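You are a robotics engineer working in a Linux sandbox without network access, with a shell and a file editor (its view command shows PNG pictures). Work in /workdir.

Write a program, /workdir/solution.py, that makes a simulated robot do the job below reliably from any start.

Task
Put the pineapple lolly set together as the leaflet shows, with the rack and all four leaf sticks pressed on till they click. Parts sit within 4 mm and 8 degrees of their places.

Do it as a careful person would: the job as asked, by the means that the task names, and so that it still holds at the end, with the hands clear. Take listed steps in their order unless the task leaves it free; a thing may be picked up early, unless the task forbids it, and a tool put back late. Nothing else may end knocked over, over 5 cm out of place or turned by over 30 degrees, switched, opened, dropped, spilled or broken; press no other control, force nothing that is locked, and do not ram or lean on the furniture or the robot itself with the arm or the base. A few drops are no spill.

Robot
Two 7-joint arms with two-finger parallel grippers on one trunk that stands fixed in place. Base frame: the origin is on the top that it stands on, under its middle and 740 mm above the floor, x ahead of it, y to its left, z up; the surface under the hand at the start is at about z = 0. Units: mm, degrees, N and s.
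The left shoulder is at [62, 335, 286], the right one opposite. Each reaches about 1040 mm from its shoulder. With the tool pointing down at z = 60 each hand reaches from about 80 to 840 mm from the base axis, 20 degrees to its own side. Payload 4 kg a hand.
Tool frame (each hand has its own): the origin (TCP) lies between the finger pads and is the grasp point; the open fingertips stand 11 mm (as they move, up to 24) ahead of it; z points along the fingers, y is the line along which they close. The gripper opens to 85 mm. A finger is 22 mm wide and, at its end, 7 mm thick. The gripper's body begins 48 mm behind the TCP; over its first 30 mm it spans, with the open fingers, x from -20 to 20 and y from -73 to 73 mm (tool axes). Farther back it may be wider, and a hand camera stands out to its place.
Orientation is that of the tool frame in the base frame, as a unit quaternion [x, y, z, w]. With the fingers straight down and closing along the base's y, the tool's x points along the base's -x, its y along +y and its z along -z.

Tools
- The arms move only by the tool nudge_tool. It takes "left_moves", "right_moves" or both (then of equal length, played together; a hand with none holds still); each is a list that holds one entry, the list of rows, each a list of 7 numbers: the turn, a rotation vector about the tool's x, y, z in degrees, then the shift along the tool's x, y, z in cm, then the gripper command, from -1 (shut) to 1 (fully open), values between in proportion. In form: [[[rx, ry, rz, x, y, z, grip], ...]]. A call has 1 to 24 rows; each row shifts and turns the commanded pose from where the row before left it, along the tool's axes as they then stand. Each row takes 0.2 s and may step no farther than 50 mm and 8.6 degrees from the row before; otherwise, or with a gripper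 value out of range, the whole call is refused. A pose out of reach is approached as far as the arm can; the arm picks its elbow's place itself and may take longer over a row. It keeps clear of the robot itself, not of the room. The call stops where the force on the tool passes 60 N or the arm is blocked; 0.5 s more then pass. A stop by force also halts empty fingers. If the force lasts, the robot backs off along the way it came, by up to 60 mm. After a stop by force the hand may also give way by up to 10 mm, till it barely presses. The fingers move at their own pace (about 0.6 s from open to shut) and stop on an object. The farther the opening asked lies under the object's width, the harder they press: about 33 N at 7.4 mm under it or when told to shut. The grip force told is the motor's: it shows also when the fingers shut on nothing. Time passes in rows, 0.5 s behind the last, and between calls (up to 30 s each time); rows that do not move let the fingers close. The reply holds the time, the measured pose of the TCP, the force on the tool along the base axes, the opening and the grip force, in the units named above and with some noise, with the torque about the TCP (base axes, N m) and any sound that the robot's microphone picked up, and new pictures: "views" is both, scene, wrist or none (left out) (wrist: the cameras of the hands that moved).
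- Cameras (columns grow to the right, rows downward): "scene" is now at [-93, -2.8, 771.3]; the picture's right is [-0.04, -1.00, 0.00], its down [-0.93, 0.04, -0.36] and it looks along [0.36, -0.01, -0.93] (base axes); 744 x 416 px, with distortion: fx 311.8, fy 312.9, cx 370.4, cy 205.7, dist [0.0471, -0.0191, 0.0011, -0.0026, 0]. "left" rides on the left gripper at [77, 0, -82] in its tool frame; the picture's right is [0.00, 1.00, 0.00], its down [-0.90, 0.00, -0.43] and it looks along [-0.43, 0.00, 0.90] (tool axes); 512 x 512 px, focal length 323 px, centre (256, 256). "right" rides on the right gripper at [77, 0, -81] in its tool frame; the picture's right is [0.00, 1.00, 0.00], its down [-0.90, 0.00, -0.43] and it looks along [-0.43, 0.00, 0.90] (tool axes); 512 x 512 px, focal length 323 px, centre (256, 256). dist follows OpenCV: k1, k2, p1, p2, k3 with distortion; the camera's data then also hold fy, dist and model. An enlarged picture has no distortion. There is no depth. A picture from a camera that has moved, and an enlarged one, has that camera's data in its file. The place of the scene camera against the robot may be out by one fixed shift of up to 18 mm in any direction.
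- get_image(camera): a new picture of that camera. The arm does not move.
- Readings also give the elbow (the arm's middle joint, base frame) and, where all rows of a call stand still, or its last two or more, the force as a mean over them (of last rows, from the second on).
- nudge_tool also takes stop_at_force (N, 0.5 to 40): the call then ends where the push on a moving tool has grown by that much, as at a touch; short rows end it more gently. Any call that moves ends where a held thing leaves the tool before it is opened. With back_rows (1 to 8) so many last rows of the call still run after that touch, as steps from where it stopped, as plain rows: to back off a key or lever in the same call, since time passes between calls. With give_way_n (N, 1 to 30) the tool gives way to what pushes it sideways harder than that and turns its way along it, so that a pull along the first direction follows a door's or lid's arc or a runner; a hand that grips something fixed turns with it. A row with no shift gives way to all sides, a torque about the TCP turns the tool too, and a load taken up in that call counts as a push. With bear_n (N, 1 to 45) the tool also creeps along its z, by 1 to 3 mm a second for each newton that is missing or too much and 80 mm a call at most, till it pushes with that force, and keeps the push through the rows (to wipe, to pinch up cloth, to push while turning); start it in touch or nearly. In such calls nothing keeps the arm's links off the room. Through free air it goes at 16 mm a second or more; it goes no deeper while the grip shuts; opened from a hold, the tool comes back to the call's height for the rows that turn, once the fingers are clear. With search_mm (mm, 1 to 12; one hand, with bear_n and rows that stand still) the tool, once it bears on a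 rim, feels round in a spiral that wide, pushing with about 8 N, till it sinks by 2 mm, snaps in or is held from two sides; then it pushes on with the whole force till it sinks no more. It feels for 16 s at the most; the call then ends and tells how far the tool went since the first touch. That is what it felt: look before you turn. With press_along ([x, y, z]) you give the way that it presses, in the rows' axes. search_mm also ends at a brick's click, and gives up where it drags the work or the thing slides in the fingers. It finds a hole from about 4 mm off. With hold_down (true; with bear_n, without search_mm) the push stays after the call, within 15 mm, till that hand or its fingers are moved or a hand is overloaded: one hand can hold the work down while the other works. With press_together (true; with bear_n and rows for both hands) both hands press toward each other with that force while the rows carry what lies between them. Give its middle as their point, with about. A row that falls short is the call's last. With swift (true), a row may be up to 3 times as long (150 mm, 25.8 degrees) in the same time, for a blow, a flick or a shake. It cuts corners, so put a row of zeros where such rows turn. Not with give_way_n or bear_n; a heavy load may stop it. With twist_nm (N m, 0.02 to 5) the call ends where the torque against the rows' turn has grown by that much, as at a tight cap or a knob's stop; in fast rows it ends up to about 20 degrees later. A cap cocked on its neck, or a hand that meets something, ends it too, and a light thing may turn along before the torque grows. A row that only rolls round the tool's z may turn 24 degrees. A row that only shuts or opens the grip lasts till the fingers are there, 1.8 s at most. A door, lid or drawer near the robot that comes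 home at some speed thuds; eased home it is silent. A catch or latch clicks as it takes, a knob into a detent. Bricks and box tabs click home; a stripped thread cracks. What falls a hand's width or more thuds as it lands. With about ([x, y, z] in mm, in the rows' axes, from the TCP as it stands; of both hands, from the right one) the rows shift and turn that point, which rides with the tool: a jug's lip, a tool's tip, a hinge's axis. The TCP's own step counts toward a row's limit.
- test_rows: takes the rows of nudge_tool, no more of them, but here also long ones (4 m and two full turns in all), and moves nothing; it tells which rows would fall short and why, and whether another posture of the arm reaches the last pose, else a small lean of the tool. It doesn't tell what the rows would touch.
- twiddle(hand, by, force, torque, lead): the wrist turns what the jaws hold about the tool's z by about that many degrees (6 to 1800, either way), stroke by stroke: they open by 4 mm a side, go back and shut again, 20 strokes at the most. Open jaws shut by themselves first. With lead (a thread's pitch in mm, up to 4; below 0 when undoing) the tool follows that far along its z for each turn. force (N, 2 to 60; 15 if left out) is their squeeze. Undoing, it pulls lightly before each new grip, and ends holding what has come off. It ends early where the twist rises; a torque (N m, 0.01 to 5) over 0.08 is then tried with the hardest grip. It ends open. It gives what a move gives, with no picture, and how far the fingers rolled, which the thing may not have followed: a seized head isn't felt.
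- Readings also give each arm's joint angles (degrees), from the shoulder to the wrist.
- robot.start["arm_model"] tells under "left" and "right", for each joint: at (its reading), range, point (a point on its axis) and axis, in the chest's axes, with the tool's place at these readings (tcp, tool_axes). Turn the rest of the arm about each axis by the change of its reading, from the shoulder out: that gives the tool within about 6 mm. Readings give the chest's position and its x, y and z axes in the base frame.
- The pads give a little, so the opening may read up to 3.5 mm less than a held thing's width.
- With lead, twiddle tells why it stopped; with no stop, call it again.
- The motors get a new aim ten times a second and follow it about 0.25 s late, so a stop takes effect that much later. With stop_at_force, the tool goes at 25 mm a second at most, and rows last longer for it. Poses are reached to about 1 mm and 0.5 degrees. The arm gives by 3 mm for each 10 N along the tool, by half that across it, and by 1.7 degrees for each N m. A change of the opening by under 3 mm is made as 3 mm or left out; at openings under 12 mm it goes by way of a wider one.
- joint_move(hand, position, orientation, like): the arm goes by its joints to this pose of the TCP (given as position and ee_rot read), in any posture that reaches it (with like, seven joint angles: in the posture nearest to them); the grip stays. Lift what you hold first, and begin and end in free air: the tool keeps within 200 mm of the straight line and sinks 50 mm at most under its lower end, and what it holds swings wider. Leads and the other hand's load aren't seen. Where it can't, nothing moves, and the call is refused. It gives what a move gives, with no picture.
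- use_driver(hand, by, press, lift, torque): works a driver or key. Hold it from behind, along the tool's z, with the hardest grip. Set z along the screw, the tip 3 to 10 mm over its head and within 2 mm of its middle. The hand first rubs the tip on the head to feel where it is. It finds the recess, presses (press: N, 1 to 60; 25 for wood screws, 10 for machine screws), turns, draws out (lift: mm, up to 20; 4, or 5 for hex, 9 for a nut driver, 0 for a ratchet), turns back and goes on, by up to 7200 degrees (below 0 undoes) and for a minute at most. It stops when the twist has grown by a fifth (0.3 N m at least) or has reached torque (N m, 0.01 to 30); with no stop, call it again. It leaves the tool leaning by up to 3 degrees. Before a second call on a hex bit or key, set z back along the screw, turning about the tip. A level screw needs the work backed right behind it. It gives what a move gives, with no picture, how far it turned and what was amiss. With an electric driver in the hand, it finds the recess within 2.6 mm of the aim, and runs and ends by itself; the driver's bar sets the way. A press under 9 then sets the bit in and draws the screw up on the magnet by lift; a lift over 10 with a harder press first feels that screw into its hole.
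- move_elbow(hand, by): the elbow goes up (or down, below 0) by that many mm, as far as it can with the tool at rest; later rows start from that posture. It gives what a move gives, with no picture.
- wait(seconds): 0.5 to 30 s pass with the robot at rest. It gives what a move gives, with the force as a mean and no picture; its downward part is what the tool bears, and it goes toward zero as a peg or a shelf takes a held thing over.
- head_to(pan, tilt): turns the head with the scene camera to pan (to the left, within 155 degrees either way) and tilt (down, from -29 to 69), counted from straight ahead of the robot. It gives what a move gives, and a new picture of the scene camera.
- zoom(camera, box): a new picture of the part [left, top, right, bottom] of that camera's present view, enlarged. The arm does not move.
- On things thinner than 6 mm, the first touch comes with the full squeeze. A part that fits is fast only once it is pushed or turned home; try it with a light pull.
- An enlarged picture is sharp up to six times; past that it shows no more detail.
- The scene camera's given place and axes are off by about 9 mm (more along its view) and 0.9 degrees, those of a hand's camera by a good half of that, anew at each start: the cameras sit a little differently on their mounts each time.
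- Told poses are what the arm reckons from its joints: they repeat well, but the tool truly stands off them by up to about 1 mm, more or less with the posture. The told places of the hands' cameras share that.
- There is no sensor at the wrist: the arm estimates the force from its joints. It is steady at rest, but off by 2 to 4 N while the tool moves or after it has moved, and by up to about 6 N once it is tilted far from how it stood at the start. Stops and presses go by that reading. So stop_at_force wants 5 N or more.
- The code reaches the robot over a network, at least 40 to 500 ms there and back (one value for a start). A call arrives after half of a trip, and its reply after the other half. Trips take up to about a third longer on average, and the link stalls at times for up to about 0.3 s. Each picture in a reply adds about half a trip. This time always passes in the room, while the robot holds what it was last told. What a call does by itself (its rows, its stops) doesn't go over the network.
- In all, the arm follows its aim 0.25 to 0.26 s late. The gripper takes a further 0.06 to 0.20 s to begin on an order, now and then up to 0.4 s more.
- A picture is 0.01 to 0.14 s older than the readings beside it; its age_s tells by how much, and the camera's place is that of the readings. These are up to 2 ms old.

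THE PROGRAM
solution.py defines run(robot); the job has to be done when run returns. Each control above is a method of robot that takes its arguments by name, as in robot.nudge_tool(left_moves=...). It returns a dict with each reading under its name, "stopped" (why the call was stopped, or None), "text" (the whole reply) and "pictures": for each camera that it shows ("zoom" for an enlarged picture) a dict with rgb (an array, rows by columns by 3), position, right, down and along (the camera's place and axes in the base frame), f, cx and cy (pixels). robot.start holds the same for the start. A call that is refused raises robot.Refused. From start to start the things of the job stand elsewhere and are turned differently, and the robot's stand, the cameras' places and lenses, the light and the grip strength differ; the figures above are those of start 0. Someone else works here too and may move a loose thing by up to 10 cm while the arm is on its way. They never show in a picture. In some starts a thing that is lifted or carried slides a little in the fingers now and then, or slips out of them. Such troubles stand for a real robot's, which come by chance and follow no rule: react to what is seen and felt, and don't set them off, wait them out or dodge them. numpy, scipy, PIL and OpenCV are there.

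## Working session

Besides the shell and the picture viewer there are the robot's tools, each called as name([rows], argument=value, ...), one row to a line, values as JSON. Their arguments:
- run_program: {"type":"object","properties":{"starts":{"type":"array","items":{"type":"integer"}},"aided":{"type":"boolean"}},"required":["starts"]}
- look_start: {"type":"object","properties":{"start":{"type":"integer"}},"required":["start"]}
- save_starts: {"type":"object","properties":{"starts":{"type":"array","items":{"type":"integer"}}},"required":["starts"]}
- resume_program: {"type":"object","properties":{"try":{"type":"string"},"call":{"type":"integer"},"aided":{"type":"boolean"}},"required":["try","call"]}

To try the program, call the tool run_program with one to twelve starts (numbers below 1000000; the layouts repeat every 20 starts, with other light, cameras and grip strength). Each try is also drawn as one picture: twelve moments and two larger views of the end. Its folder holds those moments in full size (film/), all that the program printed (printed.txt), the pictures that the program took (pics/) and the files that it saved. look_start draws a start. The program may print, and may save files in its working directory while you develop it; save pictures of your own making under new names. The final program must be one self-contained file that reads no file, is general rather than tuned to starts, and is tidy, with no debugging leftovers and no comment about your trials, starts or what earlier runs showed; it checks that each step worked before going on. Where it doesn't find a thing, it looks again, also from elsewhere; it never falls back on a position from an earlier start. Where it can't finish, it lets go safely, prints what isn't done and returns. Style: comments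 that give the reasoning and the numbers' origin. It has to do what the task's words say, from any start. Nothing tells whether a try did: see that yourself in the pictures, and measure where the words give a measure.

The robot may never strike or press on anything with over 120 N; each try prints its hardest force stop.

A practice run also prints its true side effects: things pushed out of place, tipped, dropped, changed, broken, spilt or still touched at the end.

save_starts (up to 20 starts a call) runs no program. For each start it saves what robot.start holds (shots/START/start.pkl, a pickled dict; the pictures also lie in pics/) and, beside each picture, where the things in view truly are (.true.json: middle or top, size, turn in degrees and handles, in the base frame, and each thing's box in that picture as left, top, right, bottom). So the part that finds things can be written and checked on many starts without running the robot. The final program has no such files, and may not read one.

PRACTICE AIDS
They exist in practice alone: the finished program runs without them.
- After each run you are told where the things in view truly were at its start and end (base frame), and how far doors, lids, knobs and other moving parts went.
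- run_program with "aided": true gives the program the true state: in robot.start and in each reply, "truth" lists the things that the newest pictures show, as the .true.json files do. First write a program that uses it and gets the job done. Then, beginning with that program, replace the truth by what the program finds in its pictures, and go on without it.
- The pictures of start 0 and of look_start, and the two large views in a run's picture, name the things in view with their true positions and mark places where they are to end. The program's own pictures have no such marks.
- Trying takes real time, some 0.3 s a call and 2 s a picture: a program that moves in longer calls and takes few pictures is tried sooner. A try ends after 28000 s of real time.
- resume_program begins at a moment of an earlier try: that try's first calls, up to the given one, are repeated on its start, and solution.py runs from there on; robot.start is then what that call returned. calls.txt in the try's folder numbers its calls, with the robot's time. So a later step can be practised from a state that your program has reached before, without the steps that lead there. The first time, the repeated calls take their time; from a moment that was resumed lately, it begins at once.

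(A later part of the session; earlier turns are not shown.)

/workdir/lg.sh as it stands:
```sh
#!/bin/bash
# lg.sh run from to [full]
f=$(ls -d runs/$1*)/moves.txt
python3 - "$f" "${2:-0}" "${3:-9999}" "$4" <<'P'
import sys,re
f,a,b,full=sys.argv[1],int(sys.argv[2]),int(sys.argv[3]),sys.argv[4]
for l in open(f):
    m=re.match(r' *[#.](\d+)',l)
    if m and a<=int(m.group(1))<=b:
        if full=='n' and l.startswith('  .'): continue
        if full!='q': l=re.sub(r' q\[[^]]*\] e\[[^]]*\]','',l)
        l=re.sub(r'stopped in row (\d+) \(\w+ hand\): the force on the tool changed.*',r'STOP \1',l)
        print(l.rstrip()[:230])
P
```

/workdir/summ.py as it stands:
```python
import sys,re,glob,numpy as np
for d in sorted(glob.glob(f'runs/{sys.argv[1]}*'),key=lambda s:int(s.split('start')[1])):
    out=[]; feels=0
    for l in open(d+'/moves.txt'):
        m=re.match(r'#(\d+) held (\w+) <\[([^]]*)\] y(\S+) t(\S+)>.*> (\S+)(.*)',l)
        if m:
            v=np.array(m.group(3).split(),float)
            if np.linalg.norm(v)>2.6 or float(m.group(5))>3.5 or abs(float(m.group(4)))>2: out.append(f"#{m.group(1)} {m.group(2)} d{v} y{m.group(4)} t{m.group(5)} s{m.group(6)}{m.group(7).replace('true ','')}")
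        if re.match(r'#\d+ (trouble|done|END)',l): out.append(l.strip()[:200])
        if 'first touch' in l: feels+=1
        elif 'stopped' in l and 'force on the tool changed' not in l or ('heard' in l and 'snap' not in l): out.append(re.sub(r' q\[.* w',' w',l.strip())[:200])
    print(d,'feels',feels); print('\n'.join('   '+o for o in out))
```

run_program(starts=[40,41,42,43,44,45,46,47,48,49,50,51], aided=true)

```text
start 40: the program ran to its end; ended at 374 s after 226 calls; force stops 0; side effects: none; picture: runs/021_start40/film.png
truly, at the start (base frame, mm): lolly stand middle [277.0, -1.0, 35.0], turned -91.0 degrees; lolly mould middle [180.0, 255.0, 40.0], turned -90.0 degrees; lolly mould middle [179.0, 165.0, 40.0], turned -90.0 degrees; lolly mould middle [179.0, -170.0, 40.0], turned -91.0 degrees; lolly mould middle [178.0, -260.0, 40.0], turned -91.0 degrees; lolly rack middle [312.0, 209.0, 16.0], turned -75.0 degrees; leaf stick middle [359.0, -157.0, 56.0], turned -91.0 degrees; leaf stick middle [357.0, -277.0, 56.0], turned -91.0 degrees; leaf stick middle [281.0, -156.0, 56.0], turned -91.0 degrees; leaf stick middle [279.0, -276.0, 56.0], turned -91.0 degrees; leaflet middle [525.0, -105.0, 133.0], turned -91.0 degrees; baking tray middle [270.0, 209.0, 6.0], turned -90.0 degrees; baking tray middle [268.0, -216.0, 29.0], turned -91.0 degrees
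truly, at the end (base frame, mm): lolly stand middle [276.0, -2.0, 35.0], turned -91.0 degrees; lolly mould middle [244.0, 32.0, 45.0], turned -117.0 degrees; lolly mould middle [311.0, 30.0, 45.0], turned -121.0 degrees; lolly mould middle [242.0, -33.0, 45.0], turned -73.0 degrees; lolly mould middle [309.0, -35.0, 45.0], turned -87.0 degrees; lolly rack middle [276.0, -2.0, 56.0], turned -91.0 degrees; leaf stick middle [311.0, 30.0, 73.0], turned -65.0 degrees; leaf stick middle [309.0, -35.0, 73.0], turned -51.0 degrees; leaf stick middle [244.0, 32.0, 73.0], turned -52.0 degrees; leaf stick middle [242.0, -33.0, 73.0], turned -1.0 degrees; baking tray middle [269.0, -216.0, 29.0], turned -91.0 degrees; baking tray middle [270.0, 209.0, 6.0], turned -90.0 degrees; leaflet middle [525.0, -105.0, 133.0], turned -91.0 degrees
#79 trouble the mould is no longer where it was seen
#225 done True [stick stick stick stick]
real 167 s cpu 5

start 41: the program ran to its end; ended at 426 s after 228 calls; force stops 0; side effects: none; picture: runs/021_start41/film.png
truly, at the start (base frame, mm): lolly stand middle [288.0, -19.0, 35.0], turned -177.0 degrees; lolly mould middle [173.0, 255.0, 40.0], turned -88.0 degrees; lolly mould middle [177.0, 165.0, 40.0], turned -88.0 degrees; lolly mould middle [180.0, -180.0, 40.0], turned -89.0 degrees; lolly mould middle [182.0, -270.0, 40.0], turned -89.0 degrees; lolly rack middle [307.0, 215.0, 16.0], turned -73.0 degrees; leaf stick middle [360.0, -162.0, 56.0], turned -89.0 degrees; leaf stick middle [362.0, -282.0, 56.0], turned -89.0 degrees; leaf stick middle [282.0, -164.0, 56.0], turned -89.0 degrees; leaf stick middle [284.0, -283.0, 56.0], turned -89.0 degrees; leaflet middle [543.0, 4.0, 133.0], turned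 -91.0 degrees; baking tray middle [265.0, 213.0, 6.0], turned -88.0 degrees; baking tray middle [271.0, -224.0, 29.0], turned -89.0 degrees
truly, at the end (base frame, mm): lolly stand middle [288.0, -20.0, 35.0], turned -177.0 degrees; lolly mould middle [319.0, 15.0, 45.0], turned -75.0 degrees; lolly mould middle [254.0, 10.0, 45.0], turned -91.0 degrees; lolly mould middle [321.0, -51.0, 45.0], turned -116.0 degrees; lolly mould middle [257.0, -53.0, 45.0], turned -36.0 degrees; lolly rack middle [288.0, -20.0, 56.0], turned -87.0 degrees; leaf stick middle [319.0, 15.0, 73.0], turned -66.0 degrees; leaf stick middle [321.0, -51.0, 73.0], turned -51.0 degrees; leaf stick middle [254.0, 10.0, 73.0], turned -52.0 degrees; leaf stick middle [257.0, -53.0, 73.0], turned -2.0 degrees; baking tray middle [271.0, -223.0, 29.0], turned -89.0 degrees; baking tray middle [265.0, 213.0, 6.0], turned -88.0 degrees
#97 trouble the mould is no longer where it was seen
#227 done True [stick stick stick stick]
real 180 s cpu 5

start 42: the program ran to its end; ended at 385 s after 207 calls; force stops 0; side effects: none; picture: runs/021_start42/film.png
truly, at the start (base frame, mm): lolly stand middle [255.0, 34.0, 35.0], turned -20.0 degrees; lolly mould middle [233.0, 300.0, 40.0], turned -90.0 degrees; lolly mould middle [233.0, 210.0, 40.0], turned -90.0 degrees; lolly mould middle [224.0, -159.0, 40.0], turned -87.0 degrees; lolly mould middle [228.0, -249.0, 40.0], turned -87.0 degrees; lolly rack middle [365.0, 255.0, 16.0], turned -75.0 degrees; leaf stick middle [404.0, -136.0, 56.0], turned -87.0 degrees; leaf stick middle [409.0, -256.0, 56.0], turned -87.0 degrees; leaf stick middle [326.0, -139.0, 56.0], turned -87.0 degrees; leaf stick middle [331.0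, -259.0, 56.0], turned -87.0 degrees; leaflet middle [579.0, 27.0, 133.0], turned -88.0 degrees; baking tray middle [323.0, 255.0, 6.0], turned -90.0 degrees; baking tray middle [316.0, -200.0, 29.0], turned -87.0 degrees
truly, at the end (base frame, mm): lolly stand middle [255.0, 34.0, 35.0], turned -20.0 degrees; lolly mould middle [235.0, 76.0, 45.0], turned -135.0 degrees; lolly mould middle [296.0, 54.0, 45.0], turned -105.0 degrees; lolly mould middle [214.0, 15.0, 45.0], turned -58.0 degrees; lolly mould middle [275.0, -7.0, 45.0], turned -103.0 degrees; lolly rack middle [255.0, 34.0, 56.0], turned -110.0 degrees; leaf stick middle [235.0, 76.0, 73.0], turned -54.0 degrees; leaf stick middle [214.0, 15.0, 73.0], turned -8.0 degrees; leaf stick middle [296.0, 54.0, 73.0], turned -65.0 degrees; leaf stick middle [275.0, -7.0, 73.0], turned -32.0 degrees; baking tray middle [316.0, -200.0, 29.0], turned -87.0 degrees; baking tray middle [323.0, 255.0, 6.0], turned -90.0 degrees
#206 done True [stick stick stick stick]
real 161 s cpu 4

start 43: the program ran to its end; ended at 395 s after 210 calls; force stops 0; side effects: none; picture: runs/021_start43/film.png
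truly, at the start (base frame, mm): lolly stand middle [255.0, 165.0, 35.0], turned -90.0 degrees; lolly mould middle [178.0, 418.0, 40.0], turned -90.0 degrees; lolly mould middle [178.0, 328.0, 40.0], turned -90.0 degrees; lolly mould middle [183.0, -40.0, 40.0], turned -90.0 degrees; lolly mould middle [183.0, -130.0, 40.0], turned -90.0 degrees; lolly rack middle [310.0, 373.0, 16.0], turned -75.0 degrees; leaf stick middle [363.0, -25.0, 56.0], turned -90.0 degrees; leaf stick middle [363.0, -145.0, 56.0], turned -90.0 degrees; leaf stick middle [285.0, -25.0, 56.0], turned -90.0 degrees; leaf stick middle [285.0, -145.0, 56.0], turned -90.0 degrees; leaflet middle [529.0, 135.0, 133.0], turned -91.0 degrees; baking tray middle [268.0, 373.0, 6.0], turned -90.0 degrees; baking tray middle [273.0, -85.0, 29.0], turned -90.0 degrees
truly, at the end (base frame, mm): lolly stand middle [254.0, 166.0, 35.0], turned -90.0 degrees; lolly mould middle [287.0, 199.0, 45.0], turned -156.0 degrees; lolly mould middle [221.0, 199.0, 45.0], turned -129.0 degrees; lolly mould middle [221.0, 134.0, 45.0], turned -70.0 degrees; lolly mould middle [287.0, 133.0, 45.0], turned -146.0 degrees; lolly rack middle [254.0, 166.0, 56.0], turned -90.0 degrees; leaf stick middle [221.0, 199.0, 73.0], turned -62.0 degrees; leaf stick middle [221.0, 134.0, 73.0], turned -50.0 degrees; leaf stick middle [287.0, 199.0, 73.0], turned -78.0 degrees; leaf stick middle [287.0, 133.0, 73.0], turned -51.0 degrees; baking tray middle [268.0, 373.0, 6.0], turned -90.0 degrees; baking tray middle [273.0, -85.0, 29.0], turned -90.0 degrees
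#209 done True [stick stick stick stick]
real 168 s cpu 5

start 44: the program ran to its end; ended at 372 s after 207 calls; force stops 0; side effects: none; picture: runs/021_start44/film.png
truly, at the start (base frame, mm): lolly stand middle [318.0, -23.0, 35.0], turned 73.0 degrees; lolly mould middle [183.0, 250.0, 40.0], turned -90.0 degrees; lolly mould middle [183.0, 160.0, 40.0], turned -90.0 degrees; lolly mould middle [174.0, -208.0, 40.0], turned -90.0 degrees; lolly mould middle [173.0, -298.0, 40.0], turned -90.0 degrees; lolly rack middle [315.0, 205.0, 16.0], turned -75.0 degrees; leaf stick middle [354.0, -194.0, 56.0], turned -90.0 degrees; leaf stick middle [353.0, -314.0, 56.0], turned -90.0 degrees; leaf stick middle [276.0, -193.0, 56.0], turned -90.0 degrees; leaf stick middle [275.0, -313.0, 56.0], turned -90.0 degrees; leaflet middle [539.0, -32.0, 133.0], turned -91.0 degrees; baking tray middle [264.0, -253.0, 29.0], turned -90.0 degrees; baking tray middle [273.0, 205.0, 6.0], turned -90.0 degrees
truly, at the end (base frame, mm): lolly stand middle [317.0, -24.0, 35.0], turned 73.0 degrees; lolly mould middle [295.0, 17.0, 45.0], turned -110.0 degrees; lolly mould middle [357.0, -3.0, 45.0], turned -83.0 degrees; lolly mould middle [276.0, -46.0, 45.0], turned -86.0 degrees; lolly mould middle [338.0, -65.0, 45.0], turned -124.0 degrees; lolly rack middle [317.0, -24.0, 56.0], turned -107.0 degrees; leaf stick middle [357.0, -3.0, 73.0], turned -68.0 degrees; leaf stick middle [338.0, -65.0, 73.0], turned -36.0 degrees; leaf stick middle [295.0, 17.0, 73.0], turned -37.0 degrees; leaf stick middle [276.0, -46.0, 73.0], turned 3.0 degrees; baking tray middle [264.0, -254.0, 29.0], turned -90.0 degrees; baking tray middle [273.0, 205.0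, 6.0], turned -90.0 degrees; leaflet middle [539.0, -32.0, 133.0], turned -91.0 degrees
#206 done True [stick stick stick stick]
real 159 s cpu 5

start 45: the program ran to its end; ended at 349 s after 204 calls; force stops 0; side effects: none; picture: runs/021_start45/film.png
truly, at the start (base frame, mm): lolly stand middle [392.0, 125.0, 35.0], turned -174.0 degrees; lolly mould middle [233.0, 400.0, 40.0], turned -90.0 degrees; lolly mould middle [233.0, 310.0, 40.0], turned -90.0 degrees; lolly mould middle [224.0, -54.0, 40.0], turned -88.0 degrees; lolly mould middle [227.0, -144.0, 40.0], turned -88.0 degrees; lolly rack middle [365.0, 355.0, 16.0], turned -75.0 degrees; leaf stick middle [403.0, -34.0, 56.0], turned -88.0 degrees; leaf stick middle [407.0, -153.0, 56.0], turned -88.0 degrees; leaf stick middle [325.0, -36.0, 56.0], turned -88.0 degrees; leaf stick middle [329.0, -156.0, 56.0], turned -88.0 degrees; leaflet middle [590.0, 46.0, 133.0], turned -90.0 degrees; baking tray middle [315.0, -96.0, 29.0], turned -88.0 degrees; baking tray middle [323.0, 355.0, 6.0], turned -90.0 degrees
truly, at the end (base frame, mm): lolly stand middle [392.0, 125.0, 35.0], turned -174.0 degrees; lolly mould middle [422.0, 160.0, 45.0], turned -137.0 degrees; lolly mould middle [356.0, 154.0, 45.0], turned -114.0 degrees; lolly mould middle [428.0, 95.0, 45.0], turned -129.0 degrees; lolly mould middle [363.0, 90.0, 45.0], turned -56.0 degrees; lolly rack middle [392.0, 125.0, 56.0], turned -84.0 degrees; leaf stick middle [422.0, 160.0, 73.0], turned -75.0 degrees; leaf stick middle [428.0, 95.0, 73.0], turned -67.0 degrees; leaf stick middle [356.0, 154.0, 73.0], turned -78.0 degrees; leaf stick middle [363.0, 90.0, 73.0], turned -68.0 degrees; baking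 tray middle [323.0, 355.0, 6.0], turned -90.0 degrees; baking tray middle [315.0, -96.0, 29.0], turned -88.0 degrees
#203 done True [stick stick stick stick]
real 153 s cpu 5

start 46: the program ran to its end; ended at 390 s after 222 calls; force stops 0; side effects: none; picture: runs/021_start46/film.png
truly, at the start (base frame, mm): lolly stand middle [195.0, 52.0, 35.0], turned 9.0 degrees; lolly mould middle [223.0, 318.0, 40.0], turned -86.0 degrees; lolly mould middle [229.0, 228.0, 40.0], turned -86.0 degrees; lolly mould middle [233.0, -140.0, 40.0], turned -90.0 degrees; lolly mould middle [233.0, -230.0, 40.0], turned -90.0 degrees; lolly rack middle [358.0, 282.0, 16.0], turned -71.0 degrees; leaf stick middle [413.0, -125.0, 56.0], turned -90.0 degrees; leaf stick middle [413.0, -245.0, 56.0], turned -90.0 degrees; leaf stick middle [335.0, -125.0, 56.0], turned -90.0 degrees; leaf stick middle [335.0, -245.0, 56.0], turned -90.0 degrees; leaflet middle [588.0, 63.0, 133.0], turned -89.0 degrees; baking tray middle [323.0, -185.0, 29.0], turned -90.0 degrees; baking tray middle [316.0, 279.0, 6.0], turned -86.0 degrees
truly, at the end (base frame, mm): lolly stand middle [193.0, 52.0, 35.0], turned 10.0 degrees; lolly mould middle [219.0, 89.0, 45.0], turned -107.0 degrees; lolly mould middle [156.0, 78.0, 45.0], turned -125.0 degrees; lolly mould middle [231.0, 26.0, 45.0], turned -120.0 degrees; lolly mould middle [166.0, 15.0, 45.0], turned -33.0 degrees; lolly rack middle [193.0, 52.0, 56.0], turned -80.0 degrees; leaf stick middle [156.0, 78.0, 73.0], turned -89.0 degrees; leaf stick middle [166.0, 15.0, 73.0], turned -4.0 degrees; leaf stick middle [219.0, 89.0, 73.0], turned -58.0 degrees; leaf stick middle [231.0, 26.0, 73.0], turned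 -28.0 degrees; baking tray middle [323.0, -185.0, 29.0], turned -90.0 degrees; baking tray middle [316.0, 279.0, 6.0], turned -86.0 degrees
#28 trouble the rack is no longer where it was seen
#221 done True [stick stick stick stick]
real 167 s cpu 5

start 47: the program ran to its end; ended at 375 s after 230 calls; force stops 0; side effects: none; picture: runs/021_start47/film.png
truly, at the start (base frame, mm): lolly stand middle [269.0, -23.0, 35.0], turned -90.0 degrees; lolly mould middle [177.0, 250.0, 40.0], turned -91.0 degrees; lolly mould middle [176.0, 160.0, 40.0], turned -91.0 degrees; lolly mould middle [183.0, -190.0, 40.0], turned -90.0 degrees; lolly mould middle [183.0, -280.0, 40.0], turned -90.0 degrees; lolly rack middle [308.0, 202.0, 16.0], turned -76.0 degrees; leaf stick middle [363.0, -175.0, 56.0], turned -90.0 degrees; leaf stick middle [363.0, -295.0, 56.0], turned -90.0 degrees; leaf stick middle [285.0, -175.0, 56.0], turned -90.0 degrees; leaf stick middle [285.0, -295.0, 56.0], turned -90.0 degrees; leaflet middle [526.0, 85.0, 133.0], turned -91.0 degrees; baking tray middle [273.0, -235.0, 29.0], turned -90.0 degrees; baking tray middle [266.0, 203.0, 6.0], turned -91.0 degrees
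truly, at the end (base frame, mm): lolly stand middle [269.0, -22.0, 35.0], turned -90.0 degrees; lolly mould middle [302.0, 11.0, 45.0], turned -79.0 degrees; lolly mould middle [236.0, 11.0, 45.0], turned -95.0 degrees; lolly mould middle [302.0, -54.0, 45.0], turned -107.0 degrees; lolly mould middle [236.0, -55.0, 45.0], turned -149.0 degrees; lolly rack middle [269.0, -22.0, 56.0], turned -90.0 degrees; leaf stick middle [236.0, 11.0, 73.0], turned -55.0 degrees; leaf stick middle [302.0, -54.0, 73.0], turned -45.0 degrees; leaf stick middle [302.0, 11.0, 73.0], turned -55.0 degrees; leaf stick middle [236.0, -55.0, 73.0], turned 3.0 degrees; baking tray middle [273.0, -235.0, 29.0], turned -90.0 degrees; baking tray middle [266.0, 203.0, 6.0], turned -91.0 degrees; leaflet middle [526.0, 85.0, 133.0], turned -91.0 degrees
#116 trouble the mould is no longer where it was seen
#229 done True [stick stick stick stick]
real 162 s cpu 5

start 48: the program ran to its end; ended at 591 s after 360 calls; force stops 0; side effects: none; picture: runs/021_start48/film.png
truly, at the start (base frame, mm): lolly stand middle [305.0, -10.0, 35.0], turned -79.0 degrees; lolly mould middle [182.0, 252.0, 40.0], turned -90.0 degrees; lolly mould middle [181.0, 162.0, 40.0], turned -90.0 degrees; lolly mould middle [178.0, -216.0, 40.0], turned -93.0 degrees; lolly mould middle [174.0, -306.0, 40.0], turned -93.0 degrees; lolly rack middle [314.0, 207.0, 16.0], turned -75.0 degrees; leaf stick middle [359.0, -211.0, 56.0], turned -93.0 degrees; leaf stick middle [353.0, -330.0, 56.0], turned -93.0 degrees; leaf stick middle [281.0, -207.0, 56.0], turned -93.0 degrees; leaf stick middle [275.0, -326.0, 56.0], turned -93.0 degrees; leaflet middle [531.0, -65.0, 133.0],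 turned -90.0 degrees; baking tray middle [266.0, -266.0, 29.0], turned -93.0 degrees
truly, at the end (base frame, mm): lolly stand middle [304.0, -9.0, 35.0], turned -78.0 degrees; lolly mould middle [330.0, 29.0, 45.0], turned -75.0 degrees; lolly mould middle [266.0, 16.0, 45.0], turned -92.0 degrees; lolly mould middle [343.0, -35.0, 45.0], turned -94.0 degrees; lolly mould middle [280.0, -47.0, 45.0], turned -85.0 degrees; lolly rack middle [304.0, -9.0, 56.0], turned -78.0 degrees; leaf stick middle [266.0, 16.0, 73.0], turned -56.0 degrees; leaf stick middle [280.0, -47.0, 73.0], turned -26.0 degrees; leaf stick middle [330.0, 29.0, 73.0], turned -39.0 degrees; leaf stick middle [343.0, -35.0, 73.0], turned -4.0 degrees; baking tray middle [266.0, -266.0, 29.0], turned -93.0 degrees; baking tray middle [272.0, 207.0, 6.0], turned -90.0 degrees; leaflet middle [531.0, -65.0, 133.0], turned -90.0 degrees
#114 trouble the left arm refused a move: it found no way there; nothing moved
#129 trouble the left arm refused a move: it found no way there; nothing moved
#153 trouble the left arm fell short by 13 mm
#186 trouble the left arm fell short by 12 mm
#203 trouble the left arm refused a move: it found no way there; nothing moved
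#219 trouble the left arm refused a move: it found no way there; nothing moved
#243 trouble the left arm fell short by 12 mm
#359 done True [stick stick stick stick]
real 239 s cpu 9

start 49: the program ran to its end; ended at 357 s after 209 calls; force stops 0; side effects: none; picture: runs/021_start49/film.png
truly, at the start (base frame, mm): lolly stand middle [274.0, 7.0, 35.0], turned -94.0 degrees; lolly mould middle [178.0, 267.0, 40.0], turned -92.0 degrees; lolly mould middle [174.0, 177.0, 40.0], turned -92.0 degrees; lolly mould middle [180.0, -177.0, 40.0], turned -90.0 degrees; lolly mould middle [179.0, -267.0, 40.0], turned -90.0 degrees; lolly rack middle [308.0, 217.0, 16.0], turned -77.0 degrees; leaf stick middle [360.0, -163.0, 56.0], turned -90.0 degrees; leaf stick middle [359.0, -283.0, 56.0], turned -90.0 degrees; leaf stick middle [282.0, -163.0, 56.0], turned -90.0 degrees; leaf stick middle [281.0, -283.0, 56.0], turned -90.0 degrees; leaflet middle [536.0, -10.0, 133.0], turned -89.0 degrees; baking tray middle [270.0, -222.0, 29.0], turned -90.0 degrees
truly, at the end (base frame, mm): lolly stand middle [274.0, 7.0, 35.0], turned -95.0 degrees; lolly mould middle [245.0, 43.0, 45.0], turned -119.0 degrees; lolly mould middle [309.0, 38.0, 45.0], turned -73.0 degrees; lolly mould middle [240.0, -23.0, 45.0], turned -69.0 degrees; lolly mould middle [305.0, -27.0, 45.0], turned -97.0 degrees; lolly rack middle [274.0, 7.0, 56.0], turned -95.0 degrees; leaf stick middle [309.0, 38.0, 73.0], turned -63.0 degrees; leaf stick middle [305.0, -27.0, 73.0], turned -38.0 degrees; leaf stick middle [245.0, 43.0, 73.0], turned -50.0 degrees; leaf stick middle [240.0, -23.0, 73.0], turned 2.0 degrees; baking tray middle [269.0, -223.0,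 29.0], turned -91.0 degrees; baking tray middle [266.0, 218.0, 6.0], turned -92.0 degrees; leaflet middle [536.0, -10.0, 133.0], turned -89.0 degrees
#208 done True [stick stick stick stick]
real 157 s cpu 5

start 50: the program ran to its end; ended at 428 s after 208 calls; force stops 0; side effects: none; picture: runs/021_start50/film.png
truly, at the start (base frame, mm): lolly stand middle [225.0, 85.0, 35.0], turned -90.0 degrees; lolly mould middle [183.0, 350.0, 40.0], turned -90.0 degrees; lolly mould middle [183.0, 260.0, 40.0], turned -90.0 degrees; lolly mould middle [178.0, -79.0, 40.0], turned -89.0 degrees; lolly mould middle [180.0, -169.0, 40.0], turned -89.0 degrees; lolly rack middle [315.0, 305.0, 16.0], turned -75.0 degrees; leaf stick middle [358.0, -60.0, 56.0], turned -89.0 degrees; leaf stick middle [361.0, -180.0, 56.0], turned -89.0 degrees; leaf stick middle [280.0, -62.0, 56.0], turned -89.0 degrees; leaf stick middle [283.0, -182.0, 56.0], turned -89.0 degrees; leaflet middle [525.0, 137.0, 133.0], turned -90.0 degrees; baking tray middle [269.0, -122.0, 29.0], turned -89.0 degrees; baking tray middle [273.0, 305.0, 6.0], turned -90.0 degrees
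truly, at the end (base frame, mm): lolly stand middle [225.0, 85.0, 35.0], turned -90.0 degrees; lolly mould middle [258.0, 118.0, 45.0], turned -129.0 degrees; lolly mould middle [193.0, 119.0, 45.0], turned -117.0 degrees; lolly mould middle [259.0, 54.0, 45.0], turned -150.0 degrees; lolly mould middle [193.0, 53.0, 45.0], turned -62.0 degrees; lolly rack middle [225.0, 85.0, 56.0], turned -90.0 degrees; leaf stick middle [258.0, 118.0, 73.0], turned -65.0 degrees; leaf stick middle [259.0, 54.0, 73.0], turned -54.0 degrees; leaf stick middle [193.0, 119.0, 73.0], turned -67.0 degrees; leaf stick middle [193.0, 53.0, 73.0], turned -82.0 degrees; baking tray middle [273.0, 305.0, 6.0], turned -90.0 degrees; baking tray middle [269.0, -122.0, 29.0], turned -89.0 degrees; leaflet middle [525.0, 137.0, 133.0], turned -90.0 degrees
#207 done True [stick stick stick stick]
real 174 s cpu 5

start 51: the program ran to its end; ended at 415 s after 210 calls; force stops 0; side effects: none; picture: runs/021_start51/film.png
truly, at the start (base frame, mm): lolly stand middle [222.0, 26.0, 35.0], turned -97.0 degrees; lolly mould middle [223.0, 292.0, 40.0], turned -88.0 degrees; lolly mould middle [226.0, 202.0, 40.0], turned -88.0 degrees; lolly mould middle [233.0, -140.0, 40.0], turned -90.0 degrees; lolly mould middle [233.0, -230.0, 40.0], turned -90.0 degrees; lolly rack middle [357.0, 251.0, 16.0], turned -73.0 degrees; leaf stick middle [413.0, -125.0, 56.0], turned -90.0 degrees; leaf stick middle [413.0, -245.0, 56.0], turned -90.0 degrees; leaf stick middle [335.0, -125.0, 56.0], turned -90.0 degrees; leaf stick middle [335.0, -245.0, 56.0], turned -90.0 degrees; leaflet middle [573.0, 35.0, 133.0], turned -90.0 degrees; baking tray middle [323.0, -185.0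, 29.0], turned -90.0 degrees; baking tray middle [315.0, 250.0, 6.0], turned -88.0 degrees
truly, at the end (base frame, mm): lolly stand middle [219.0, 26.0, 35.0], turned -96.0 degrees; lolly mould middle [189.0, 63.0, 45.0], turned -126.0 degrees; lolly mould middle [256.0, 56.0, 45.0], turned -90.0 degrees; lolly mould middle [184.0, -3.0, 45.0], turned -69.0 degrees; lolly mould middle [248.0, -10.0, 45.0], turned -90.0 degrees; lolly rack middle [219.0, 26.0, 56.0], turned -96.0 degrees; leaf stick middle [256.0, 56.0, 73.0], turned -57.0 degrees; leaf stick middle [248.0, -10.0, 73.0], turned -43.0 degrees; leaf stick middle [189.0, 63.0, 73.0], turned -99.0 degrees; leaf stick middle [184.0, -3.0, 73.0], turned -5.0 degrees; baking tray middle [322.0, -186.0, 29.0], turned -90.0 degrees; baking tray middle [315.0, 250.0, 6.0], turned -88.0 degrees
#209 done True [stick stick stick stick]
real 172 s cpu 4
```

```bash
cd /workdir && python3 summ.py 021; ./lg.sh 021_start48 85 160 q
```

```text
runs/021_start40 feels 0
   #79 trouble the mould is no longer where it was seen
   #225 done True [stick stick stick stick]
   #9999 END [('mould', 0.9, 45.0, 0), ('mould', 1.9, 45.0, 0), ('mould', 1.3, 45.0, 0), ('mould', 1.0, 45.0, 0), ('stick', 1.9, 73.0, 0), ('stick', 1.0, 73.0, 0), ('stick', 0.9, 73.0, 0), ('stick', 1.3,
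runs/021_start41 feels 0
   #97 trouble the mould is no longer where it was seen
   #227 done True [stick stick stick stick]
   #9999 END [('mould', 0.8, 45.0, 0), ('mould', 0.8, 45.0, 0), ('mould', 1.2, 45.0, 0), ('mould', 1.2, 45.0, 0), ('stick', 0.8, 73.0, 0), ('stick', 1.2, 73.0, 0), ('stick', 0.8, 73.0, 0), ('stick', 1.2,
runs/021_start42 feels 0
   #137 stick d[ 0.15  0.55 -4.3 ] y0.0 t0.3 s0.99 ERR [-0.4  0.5  0.7] yaw 36.0 tilt 0
   #206 done True [stick stick stick stick]
   #9999 END [('mould', 0.6, 45.0, 0), ('mould', 0.9, 45.0, 0), ('mould', 0.8, 45.0, 0), ('mould', 0.9, 45.0, 0), ('stick', 0.6, 73.0, 0), ('stick', 0.8, 73.0, 0), ('stick', 0.9, 73.0, 0), ('stick', 0.9,
runs/021_start43 feels 0
   #209 done True [stick stick stick stick]
   #9999 END [('mould', 0.7, 45.0, 0), ('mould', 0.7, 45.0, 0), ('mould', 0.7, 45.0, 0), ('mould', 0.7, 45.0, 0), ('stick', 0.7, 73.0, 0), ('stick', 0.7, 73.0, 0), ('stick', 0.7, 73.0, 0), ('stick', 0.7,
runs/021_start44 feels 0
   #206 done True [stick stick stick stick]
   #9999 END [('mould', 0.6, 45.0, 0), ('mould', 0.9, 45.0, 0), ('mould', 0.6, 45.0, 0), ('mould', 0.7, 45.0, 0), ('stick', 0.9, 73.0, 0), ('stick', 0.7, 73.0, 0), ('stick', 0.6, 73.0, 0), ('stick', 0.6,
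runs/021_start45 feels 0
   #203 done True [stick stick stick stick]
   #9999 END [('mould', 1.3, 45.0, 0), ('mould', 0.3, 45.0, 0), ('mould', 1.1, 45.0, 0), ('mould', 0.8, 45.0, 0), ('stick', 1.3, 73.0, 0), ('stick', 1.1, 73.0, 0), ('stick', 0.3, 73.0, 0), ('stick', 0.8,
runs/021_start46 feels 0
   #28 trouble the rack is no longer where it was seen
   #221 done True [stick stick stick stick]
   #9999 END [('mould', 0.8, 45.0, 0), ('mould', 0.8, 45.0, 0), ('mould', 0.5, 45.0, 0), ('mould', 0.9, 45.0, 0), ('stick', 0.8, 73.0, 0), ('stick', 0.9, 73.0, 0), ('stick', 0.8, 73.0, 0), ('stick', 0.5,
runs/021_start47 feels 0
   #116 trouble the mould is no longer where it was seen
   #229 done True [stick stick stick stick]
   #9999 END [('mould', 0.7, 45.0, 0), ('mould', 0.7, 45.0, 0), ('mould', 0.7, 45.0, 0), ('mould', 0.7, 45.0, 0), ('stick', 0.7, 73.0, 0), ('stick', 0.7, 73.0, 0), ('stick', 0.7, 73.0, 0), ('stick', 0.7,
runs/021_start48 feels 0
   #114 trouble the left arm refused a move: it found no way there; nothing moved
   #129 trouble the left arm refused a move: it found no way there; nothing moved
   #153 trouble the left arm fell short by 13 mm
   #186 trouble the left arm fell short by 12 mm
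   #203 trouble the left arm refused a move: it found no way there; nothing moved
   #219 trouble the left arm refused a move: it found no way there; nothing moved
   #243 trouble the left arm fell short by 12 mm
   #359 done True [stick stick stick stick]
   #9999 END [('mould', 1.1, 45.0, 0), ('mould', 0.6, 45.0, 0), ('mould', 1.0, 45.0, 0), ('mould', 1.2, 45.0, 0), ('stick', 0.6, 73.0, 0), ('stick', 1.2, 73.0, 0), ('stick', 1.1, 73.0, 0), ('stick', 1.0,
runs/021_start49 feels 0
   #156 stick d[ 0.23  0.81 -2.51] y-0.0 t0.3 s1.00 ERR [-0.3  2.   0.4] yaw 27.0 tilt 0
   #190 stick d[ 0.34  0.42 -3.59] y0.3 t0.2 s0.92 ERR [-1.2  1.6  0.4] yaw -39.0 tilt 1
   #208 done True [stick stick stick stick]
   #9999 END [('mould', 1.0, 45.0, 0), ('mould', 1.5, 45.0, 0), ('mould', 1.3, 45.0, 0), ('mould', 1.9, 45.0, 0), ('stick', 1.5, 73.0, 0), ('stick', 1.9, 73.0, 0), ('stick', 1.0, 73.0, 0), ('stick', 1.3,
runs/021_start50 feels 0
   #207 done True [stick stick stick stick]
   #9999 END [('mould', 0.7, 45.0, 0), ('mould', 1.6, 45.0, 0), ('mould', 2.1, 45.0, 0), ('mould', 0.7, 45.0, 0), ('stick', 0.7, 73.0, 0), ('stick', 2.1, 73.0, 0), ('stick', 1.6, 73.0, 0), ('stick', 0.7,
runs/021_start51 feels 0
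   #34 rack d[-0.31 -0.23 -3.93] y0.7 t0.1 s0.92 ERR [-1.2 -0.7  0.5] yaw -6.0 tilt 0
   #69 mould d[ 4.04 -0.15 -0.03] y-0.0 t4.2 s0.85 ERR [-0.7 -0.4  0.3] yaw -34.0 tilt 4
   #139 stick d[-1.5  -1.65  1.53] y-0.0 t0.4 s0.95 ERR [ 0.5 -1.6 -0.4] yaw -9.0 tilt 0
   #173 stick d[-1.62 -1.53 -5.01] y-0.0 t0.1 s1.00 ERR [ 0.5 -1.3 -0.9] yaw -5.0 tilt 1
   #209 done True [stick stick stick stick]
   #9999 END [('mould', 1.6, 45.0, 0), ('mould', 1.6, 45.0, 0), ('mould', 0.8, 45.0, 0), ('mould', 0.3, 45.0, 0), ('stick', 1.6, 73.0, 0), ('stick', 0.3, 73.0, 0), ('stick', 1.6, 73.0, 0), ('stick', 0.8,
#85 held mould <[-0.2   1.58  0.23] y0.2 t0.3> <[357.97 -19.52 190.13] y-11.9 t0.1> 0.75 ERR [0.9 0.5 0.1] true yaw -1.0 tilt 0
#85 set <[305.62  -9.66  49.8 ] y11.4 t0.0> 0.83
  .86 l t145.8 [265.8, 15.2, 193.7] y-13 q[42, 25, -10, 99, -5, 68, 143] e[197, 214, 667] F[0.8, -1.3, -0.8] w41.3
  .87 l t147.6 [266.4, 15.8, 165.2] y-13 q[43, 28, -9, 101, -6, 63, 144] e[206, 201, 659] F[-0.3, -1.0, -0.2] w41.3
#88 held mould <[ 0.03 -0.28  0.03] y0.4 t0.2> <[266.85  16.7  161.76] y-12.0 t0.2> 0.83 ERR [ 1.   0.6 -0.2] true yaw -2.0 tilt 0
#88 set <[305.81  -8.83  49.98] y11.5 t0.0> 0.67
#88 hover 0.67 0.36
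  .89 l t152.1 [265.5, 16.2, 90.7] y-13 q[43, 35, -10, 106, -5, 51, 145] e[241, 171, 631] F[1.3, -0.1, 0.4] w41.3
  .90 l t154.1 [266.3, 15.4, 85.0] y-13 q[43, 36, -10, 106, -5, 50, 145] e[244, 168, 628] F[-0.1, -0.1, 1.6] w41.3 STOP 7
#90 left 0.57 False
  .91 l t155.0 [266.3, 15.4, 84.9] y-13 q[43, 36, -10, 106, -5, 50, 145] e[244, 168, 628] F[-0.2, 0.3, 1.2] w54.0
  .92 l t156.4 [265.8, 15.8, 199.9] y-13 q[41, 25, -12, 98, -5, 69, 142] e[198, 219, 668] F[0.0, -1.4, -2.0] w54.0
  .93 l t158.6 [313.5, 208.2, 229.7] y18 q[13, 7, -9, 115, -3, 64, 141] e[108, 324, 704] F[0.0, -1.9, 0.0] w54.0
  .94 l t160.6 [360.2, 400.6, 260.0] y57 q[-14, 4, 0, 112, 0, 64, 136] e[84, 341, 706] F[0.2, -0.9, 0.2] w54.0
  .95 r t162.9 [182.8, -215.5, 164.7] y14 q[2, 8, -34, 134, -2, 54, 159] e[113, -334, 703] F[0.2, 0.6, -0.1] w85.3
#96 standing mould <[ 177.9  -215.08   75.26] y0.0 t0.0> 1.00 ERR [-0.1  0.9 -0.7] true yaw -3.0 tilt 0
  .97 r t164.2 [177.8, -215.2, 149.7] y1 q[0, 17, -30, 132, -4, 55, 154] e[179, -337, 689] F[0.5, -0.7, 0.4] w59.9
  .98 r t166.6 [177.6, -215.3, 107.3] y1 q[2, 24, -29, 135, -1, 45, 151] e[231, -329, 670] F[0.3, -0.8, 0.2] w59.9
#99 standing mould <[ 178.14 -215.11   75.6 ] y0.0 t0.0> 1.00 ERR [ 0.1  0.9 -0.4] true yaw -3.0 tilt 0
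  .100 r t168.6 [178.1, -215.4, 80.3] y1 q[4, 30, -27, 137, 1, 38, 150] e[265, -320, 653] F[0.9, -0.8, 0.3] w59.9
  .101 r t170.2 [178.1, -215.4, 80.5] y1 q[4, 30, -27, 137, 1, 38, 150] e[264, -321, 654] F[1.1, -0.9, 0.9] w41.6
  .102 r t172.0 [178.5, -215.2, 194.8] y1 q[-4, 10, -33, 128, -7, 66, 156] e[131, -342, 700] F[0.9, 0.3, -1.4] w41.6
  .103 r t174.6 [368.4, -7.7, 194.9] y2 q[21, 42, -29, 76, 2, 83, 135] e[325, -236, 599] F[0.1, -1.2, 0.2] w41.6
#104 held mould <[-0.53  0.64  0.72] y-0.0 t0.2> <[367.9   -6.79 190.71] y1.6 t0.1> 0.70 ERR [-0.2  0.2 -0.3] true yaw -3.0 tilt 0
#104 set <[303.35  -7.84  49.21] y11.7 t0.0> 0.56
  .105 r t175.8 [342.2, -34.6, 194.6] y2 q[18, 38, -30, 85, 1, 79, 136] e[306, -258, 619] F[2.3, -1.4, -0.4] w41.6
  .106 r t177.5 [342.2, -33.7, 166.4] y2 q[18, 40, -30, 87, 2, 75, 136] e[318, -253, 609] F[1.9, -0.5, -0.6] w41.6
#107 held mould <[ 0.62 -0.11 -0.34] y0.3 t0.1> <[342.33 -32.89 161.87] y1.8 t0.2> 0.73 ERR [-0.6  1.2 -0.1] true yaw -3.0 tilt 0
#107 set <[303.51  -7.88  49.12] y11.7 t0.0> 0.57
#107 hover 0.44 0.18
  .108 r t182.1 [341.4, -34.2, 91.8] y2 q[20, 46, -27, 91, 4, 65, 137] e[348, -235, 578] F[0.1, -0.5, -0.4] w41.6
  .109 r t184.2 [341.9, -34.1, 85.2] y2 q[20, 47, -27, 92, 4, 64, 137] e[351, -233, 574] F[1.3, -0.8, 0.7] w41.6 STOP 8
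#109 left -0.33 False
  .110 r t185.2 [341.8, -34.1, 85.1] y2 q[20, 47, -27, 92, 4, 64, 137] e[351, -233, 574] F[1.4, -0.7, 0.3] w54.3
  .111 r t186.5 [342.0, -33.9, 200.2] y2 q[18, 38, -31, 85, 1, 80, 135] e[305, -259, 621] F[1.2, -0.2, -0.1] w54.3
  .112 r t189.0 [359.5, -388.3, 259.7] y-55 q[-16, 3, -6, 113, 0, 64, 136] e[80, -342, 706] F[0.7, 0.5, 0.6] w54.8
  .113 l t191.9 [268.7, 46.9, 212.3] y0 q[35, 17, -14, 107, -5, 62, 134] e[160, 266, 689] F[0.3, 0.3, -0.5] w54.0
#114 trouble the left arm refused a move: it found no way there; nothing moved
  .115 l t192.8 [269.0, 47.0, 212.7] y0 q[35, 17, -14, 107, -5, 62, 134] e[160, 265, 689] F[1.0, 0.7, -0.9] w54.0
  .116 r t193.6 [359.7, -388.2, 259.7] y-55 q[-17, 3, -6, 113, 0, 64, 136] e[80, -342, 706] F[0.7, -0.1, 0.5] w54.8
  .117 l t196.7 [360.3, 400.3, 260.2] y57 q[-12, 4, 1, 112, 0, 64, 136] e[84, 341, 706] F[-0.1, -1.3, -0.1] w54.0
  .118 r t197.5 [359.7, -388.2, 259.7] y-55 q[-17, 3, -6, 113, 0, 64, 136] e[80, -342, 706] F[0.5, 0.1, 0.5] w54.8
#120 survey <[303.51  -7.88   9.  ] y11.7 t0.0> <[441. -68.   0.] y-1.0 t0.0> rack:[] mould:[[ 177.39 -306.72]] stick:[[ 359.52 -207.6 ] [ 353.24 -328.39] [ 281.2  -202.81] [ 274.84 -322.84]]
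  .121 l t200.0 [360.5, 399.9, 260.1] y58 q[-12, 4, 1, 112, 0, 64, 136] e[84, 341, 706] F[0.2, -1.4, -0.4] w85.3
  .122 l t202.5 [327.7, 198.0, 233.2] y8 q[17, 4, -11, 117, 2, 59, 144] e[91, 326, 705] F[1.4, 0.7, -0.8] w85.3
  .123 l t204.6 [295.4, -3.4, 206.6] y-30 q[50, 20, -7, 102, 3, 58, 152] e[157, 225, 682] F[1.1, 1.6, 0.0] w85.3
  .125 l t208.7 [296.4, -13.1, 206.7] y35 q[53, 21, -4, 100, 2, 59, 88] e[155, 215, 679] F[-0.2, 0.1, 0.3] w85.3
  .127 l t212.9 [305.5, -16.7, 206.7] y100 q[50, 22, -6, 99, 2, 59, 23] e[165, 214, 676] F[-0.6, 0.0, -0.5] w85.3
#128 set <[304.7   -9.04  49.81] y11.8 t0.0> 0.70
#128 inspect mould [-0.16 -0.12  0.19] 1.00 0.74
#128 inspect mould [ 0.07 -0.52  0.4 ] 0.96 0.75
#128 inspect mould [-0.05  1.    0.17] 0.95 0.78
#128 inspected [mould mould None mould] rack:[] mould:[[ 177.39 -306.72]] stick:[[ 359.52 -207.6 ] [ 353.24 -328.39] [ 281.2  -202.81] [ 274.84 -322.84]]
#129 trouble the left arm refused a move: it found no way there; nothing moved
  .130 l t214.1 [305.4, -16.8, 206.7] y100 q[50, 22, -6, 99, 2, 59, 23] e[165, 214, 676] F[-0.6, -0.2, -0.6] w85.3
  .131 r t214.9 [359.7, -388.1, 259.7] y-55 q[-17, 3, -6, 113, 0, 64, 136] e[80, -342, 706] F[0.3, -0.1, 0.5] w54.8
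  .132 l t218.5 [333.1, 192.1, 233.3] y72 q[23, 5, -5, 116, 1, 59, 80] e[98, 320, 705] F[0.3, -1.6, -1.0] w85.3
  .133 l t222.1 [359.8, 400.2, 260.1] y57 q[-9, 3, 5, 112, 0, 64, 136] e[83, 339, 706] F[0.2, -2.5, -0.4] w85.3
  .134 r t222.9 [359.6, -389.4, 259.9] y-56 q[-17, 3, -5, 113, 0, 64, 136] e[80, -342, 706] F[1.3, 0.3, 0.5] w54.8
#136 survey <[304.7   -9.04   9.  ] y11.8 t0.0> <[435. -62.   0.] y-1.0 t0.0> rack:[] mould:[[ 173.53 -301.56]] stick:[[ 348.12 -322.85] [ 354.97 -203.38] [ 270.27 -317.8 ] [ 277.14 -198.29]]
  .137 l t225.2 [360.1, 400.0, 259.7] y57 q[-9, 3, 5, 112, 0, 64, 136] e[83, 339, 706] F[-0.2, -2.3, -0.7] w85.3
  .138 l t227.5 [327.8, 197.9, 233.2] y7 q[22, 4, -6, 117, 2, 59, 144] e[90, 324, 705] F[0.1, 1.0, -0.9] w85.3
  .139 l t229.4 [296.2, -5.3, 206.2] y-30 q[49, 20, -7, 102, 3, 58, 152] e[159, 223, 681] F[0.1, 1.7, -0.1] w85.3
  .141 l t233.6 [297.2, -14.3, 206.4] y35 q[53, 21, -4, 100, 1, 59, 88] e[156, 213, 679] F[-0.1, 0.3, 0.2] w85.3
  .143 l t237.8 [306.6, -18.3, 206.8] y100 q[51, 22, -5, 99, 2, 59, 23] e[163, 211, 676] F[-0.2, 0.6, -0.2] w85.3
#144 set <[304.7   -8.93  49.84] y11.8 t0.0> 0.72
#144 inspect mould [-0.15  0.01 -0.13] 1.00 0.79
#144 inspect mould [ 0.12 -0.5  -0.03] 0.97 0.78
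#144 inspect mould [ 0.01  1.02 -0.15] 0.97 0.83
#144 inspected [mould mould None mould] rack:[] mould:[[ 173.53 -301.56]] stick:[[ 348.12 -322.85] [ 354.97 -203.38] [ 270.27 -317.8 ] [ 277.14 -198.29]]
  .145 l t242.9 [173.6, -301.9, 165.5] y10 q[66, 57, -8, 46, -18, 82, 103] e[211, 12, 516] F[0.6, 0.6, -0.8] w85.3
#146 standing mould <[ 174.34 -305.64   74.89] y0.0 t0.0> 0.99 ERR [ 0.3  0.4 -1.1] true yaw -3.0 tilt 0
  .147 l t244.5 [174.8, -306.0, 149.7] y10 q[66, 58, -8, 46, -18, 81, 104] e[213, 6, 507] F[-0.4, -1.4, 0.2] w59.9
  .148 l t246.7 [174.0, -305.7, 119.5] y10 q[65, 60, -8, 49, -18, 77, 105] e[217, 2, 497] F[0.2, -0.8, 0.9] w59.9 left hand out of reach, approached as far as the arm can: row 8 (row 8: the arm would meet
  .149 l t247.4 [174.0, -305.8, 119.8] y10 q[65, 60, -8, 49, -18, 77, 105] e[217, 2, 497] F[0.2, -0.9, 0.8] w59.9
  .150 l t248.2 [174.0, -305.8, 119.8] y10 q[65, 60, -8, 49, -18, 77, 105] e[217, 2, 497] F[0.2, -0.8, 0.6] w59.9 left hand out of reach, approached as far as the arm can: row 1 (row 1: the arm would meet
  .151 l t249.0 [174.0, -305.8, 119.8] y10 q[65, 60, -8, 49, -18, 77, 105] e[217, 2, 497] F[0.2, -0.9, 0.7] w59.9
  .152 l t249.8 [174.0, -305.8, 119.8] y10 q[65, 60, -8, 49, -18, 77, 105] e[217, 2, 497] F[0.2, -0.7, 0.6] w59.9 left hand out of reach, approached as far as the arm can: row 1 (row 1: the arm would meet
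  .153 l t250.6 [174.0, -305.8, 119.8] y10 q[65, 60, -8, 49, -18, 77, 105] e[217, 2, 497] F[0.1, -0.8, 1.0] w59.9
#153 trouble the left arm fell short by 13 mm
  .154 l t251.3 [174.0, -305.8, 119.8] y10 q[65, 60, -8, 49, -18, 77, 105] e[217, 2, 497] F[0.2, -1.1, 0.6] w59.9
  .155 r t252.1 [359.6, -389.1, 259.9] y-56 q[-17, 3, -5, 113, 0, 64, 136] e[80, -342, 706] F[1.3, 0.4, 0.4] w54.8
  .156 l t253.9 [173.8, -305.4, 200.3] y10 q[68, 56, 1, 42, -25, 88, 104] e[192, 9, 523] F[-0.2, 0.2, -1.2] w59.9
  .157 l t257.4 [266.5, 47.7, 230.2] y1 q[36, 15, -11, 105, -8, 66, 136] e[152, 269, 692] F[0.9, -2.2, -0.4] w59.9
  .158 l t260.5 [359.9, 400.0, 260.5] y57 q[-14, 3, 0, 112, 0, 64, 136] e[83, 341, 706] F[0.3, -0.5, -1.0] w59.9
  .159 r t261.3 [359.5, -389.1, 259.9] y-56 q[-17, 3, -5, 113, 0, 64, 136] e[80, -342, 706] F[1.2, 0.5, 0.3] w54.8
```

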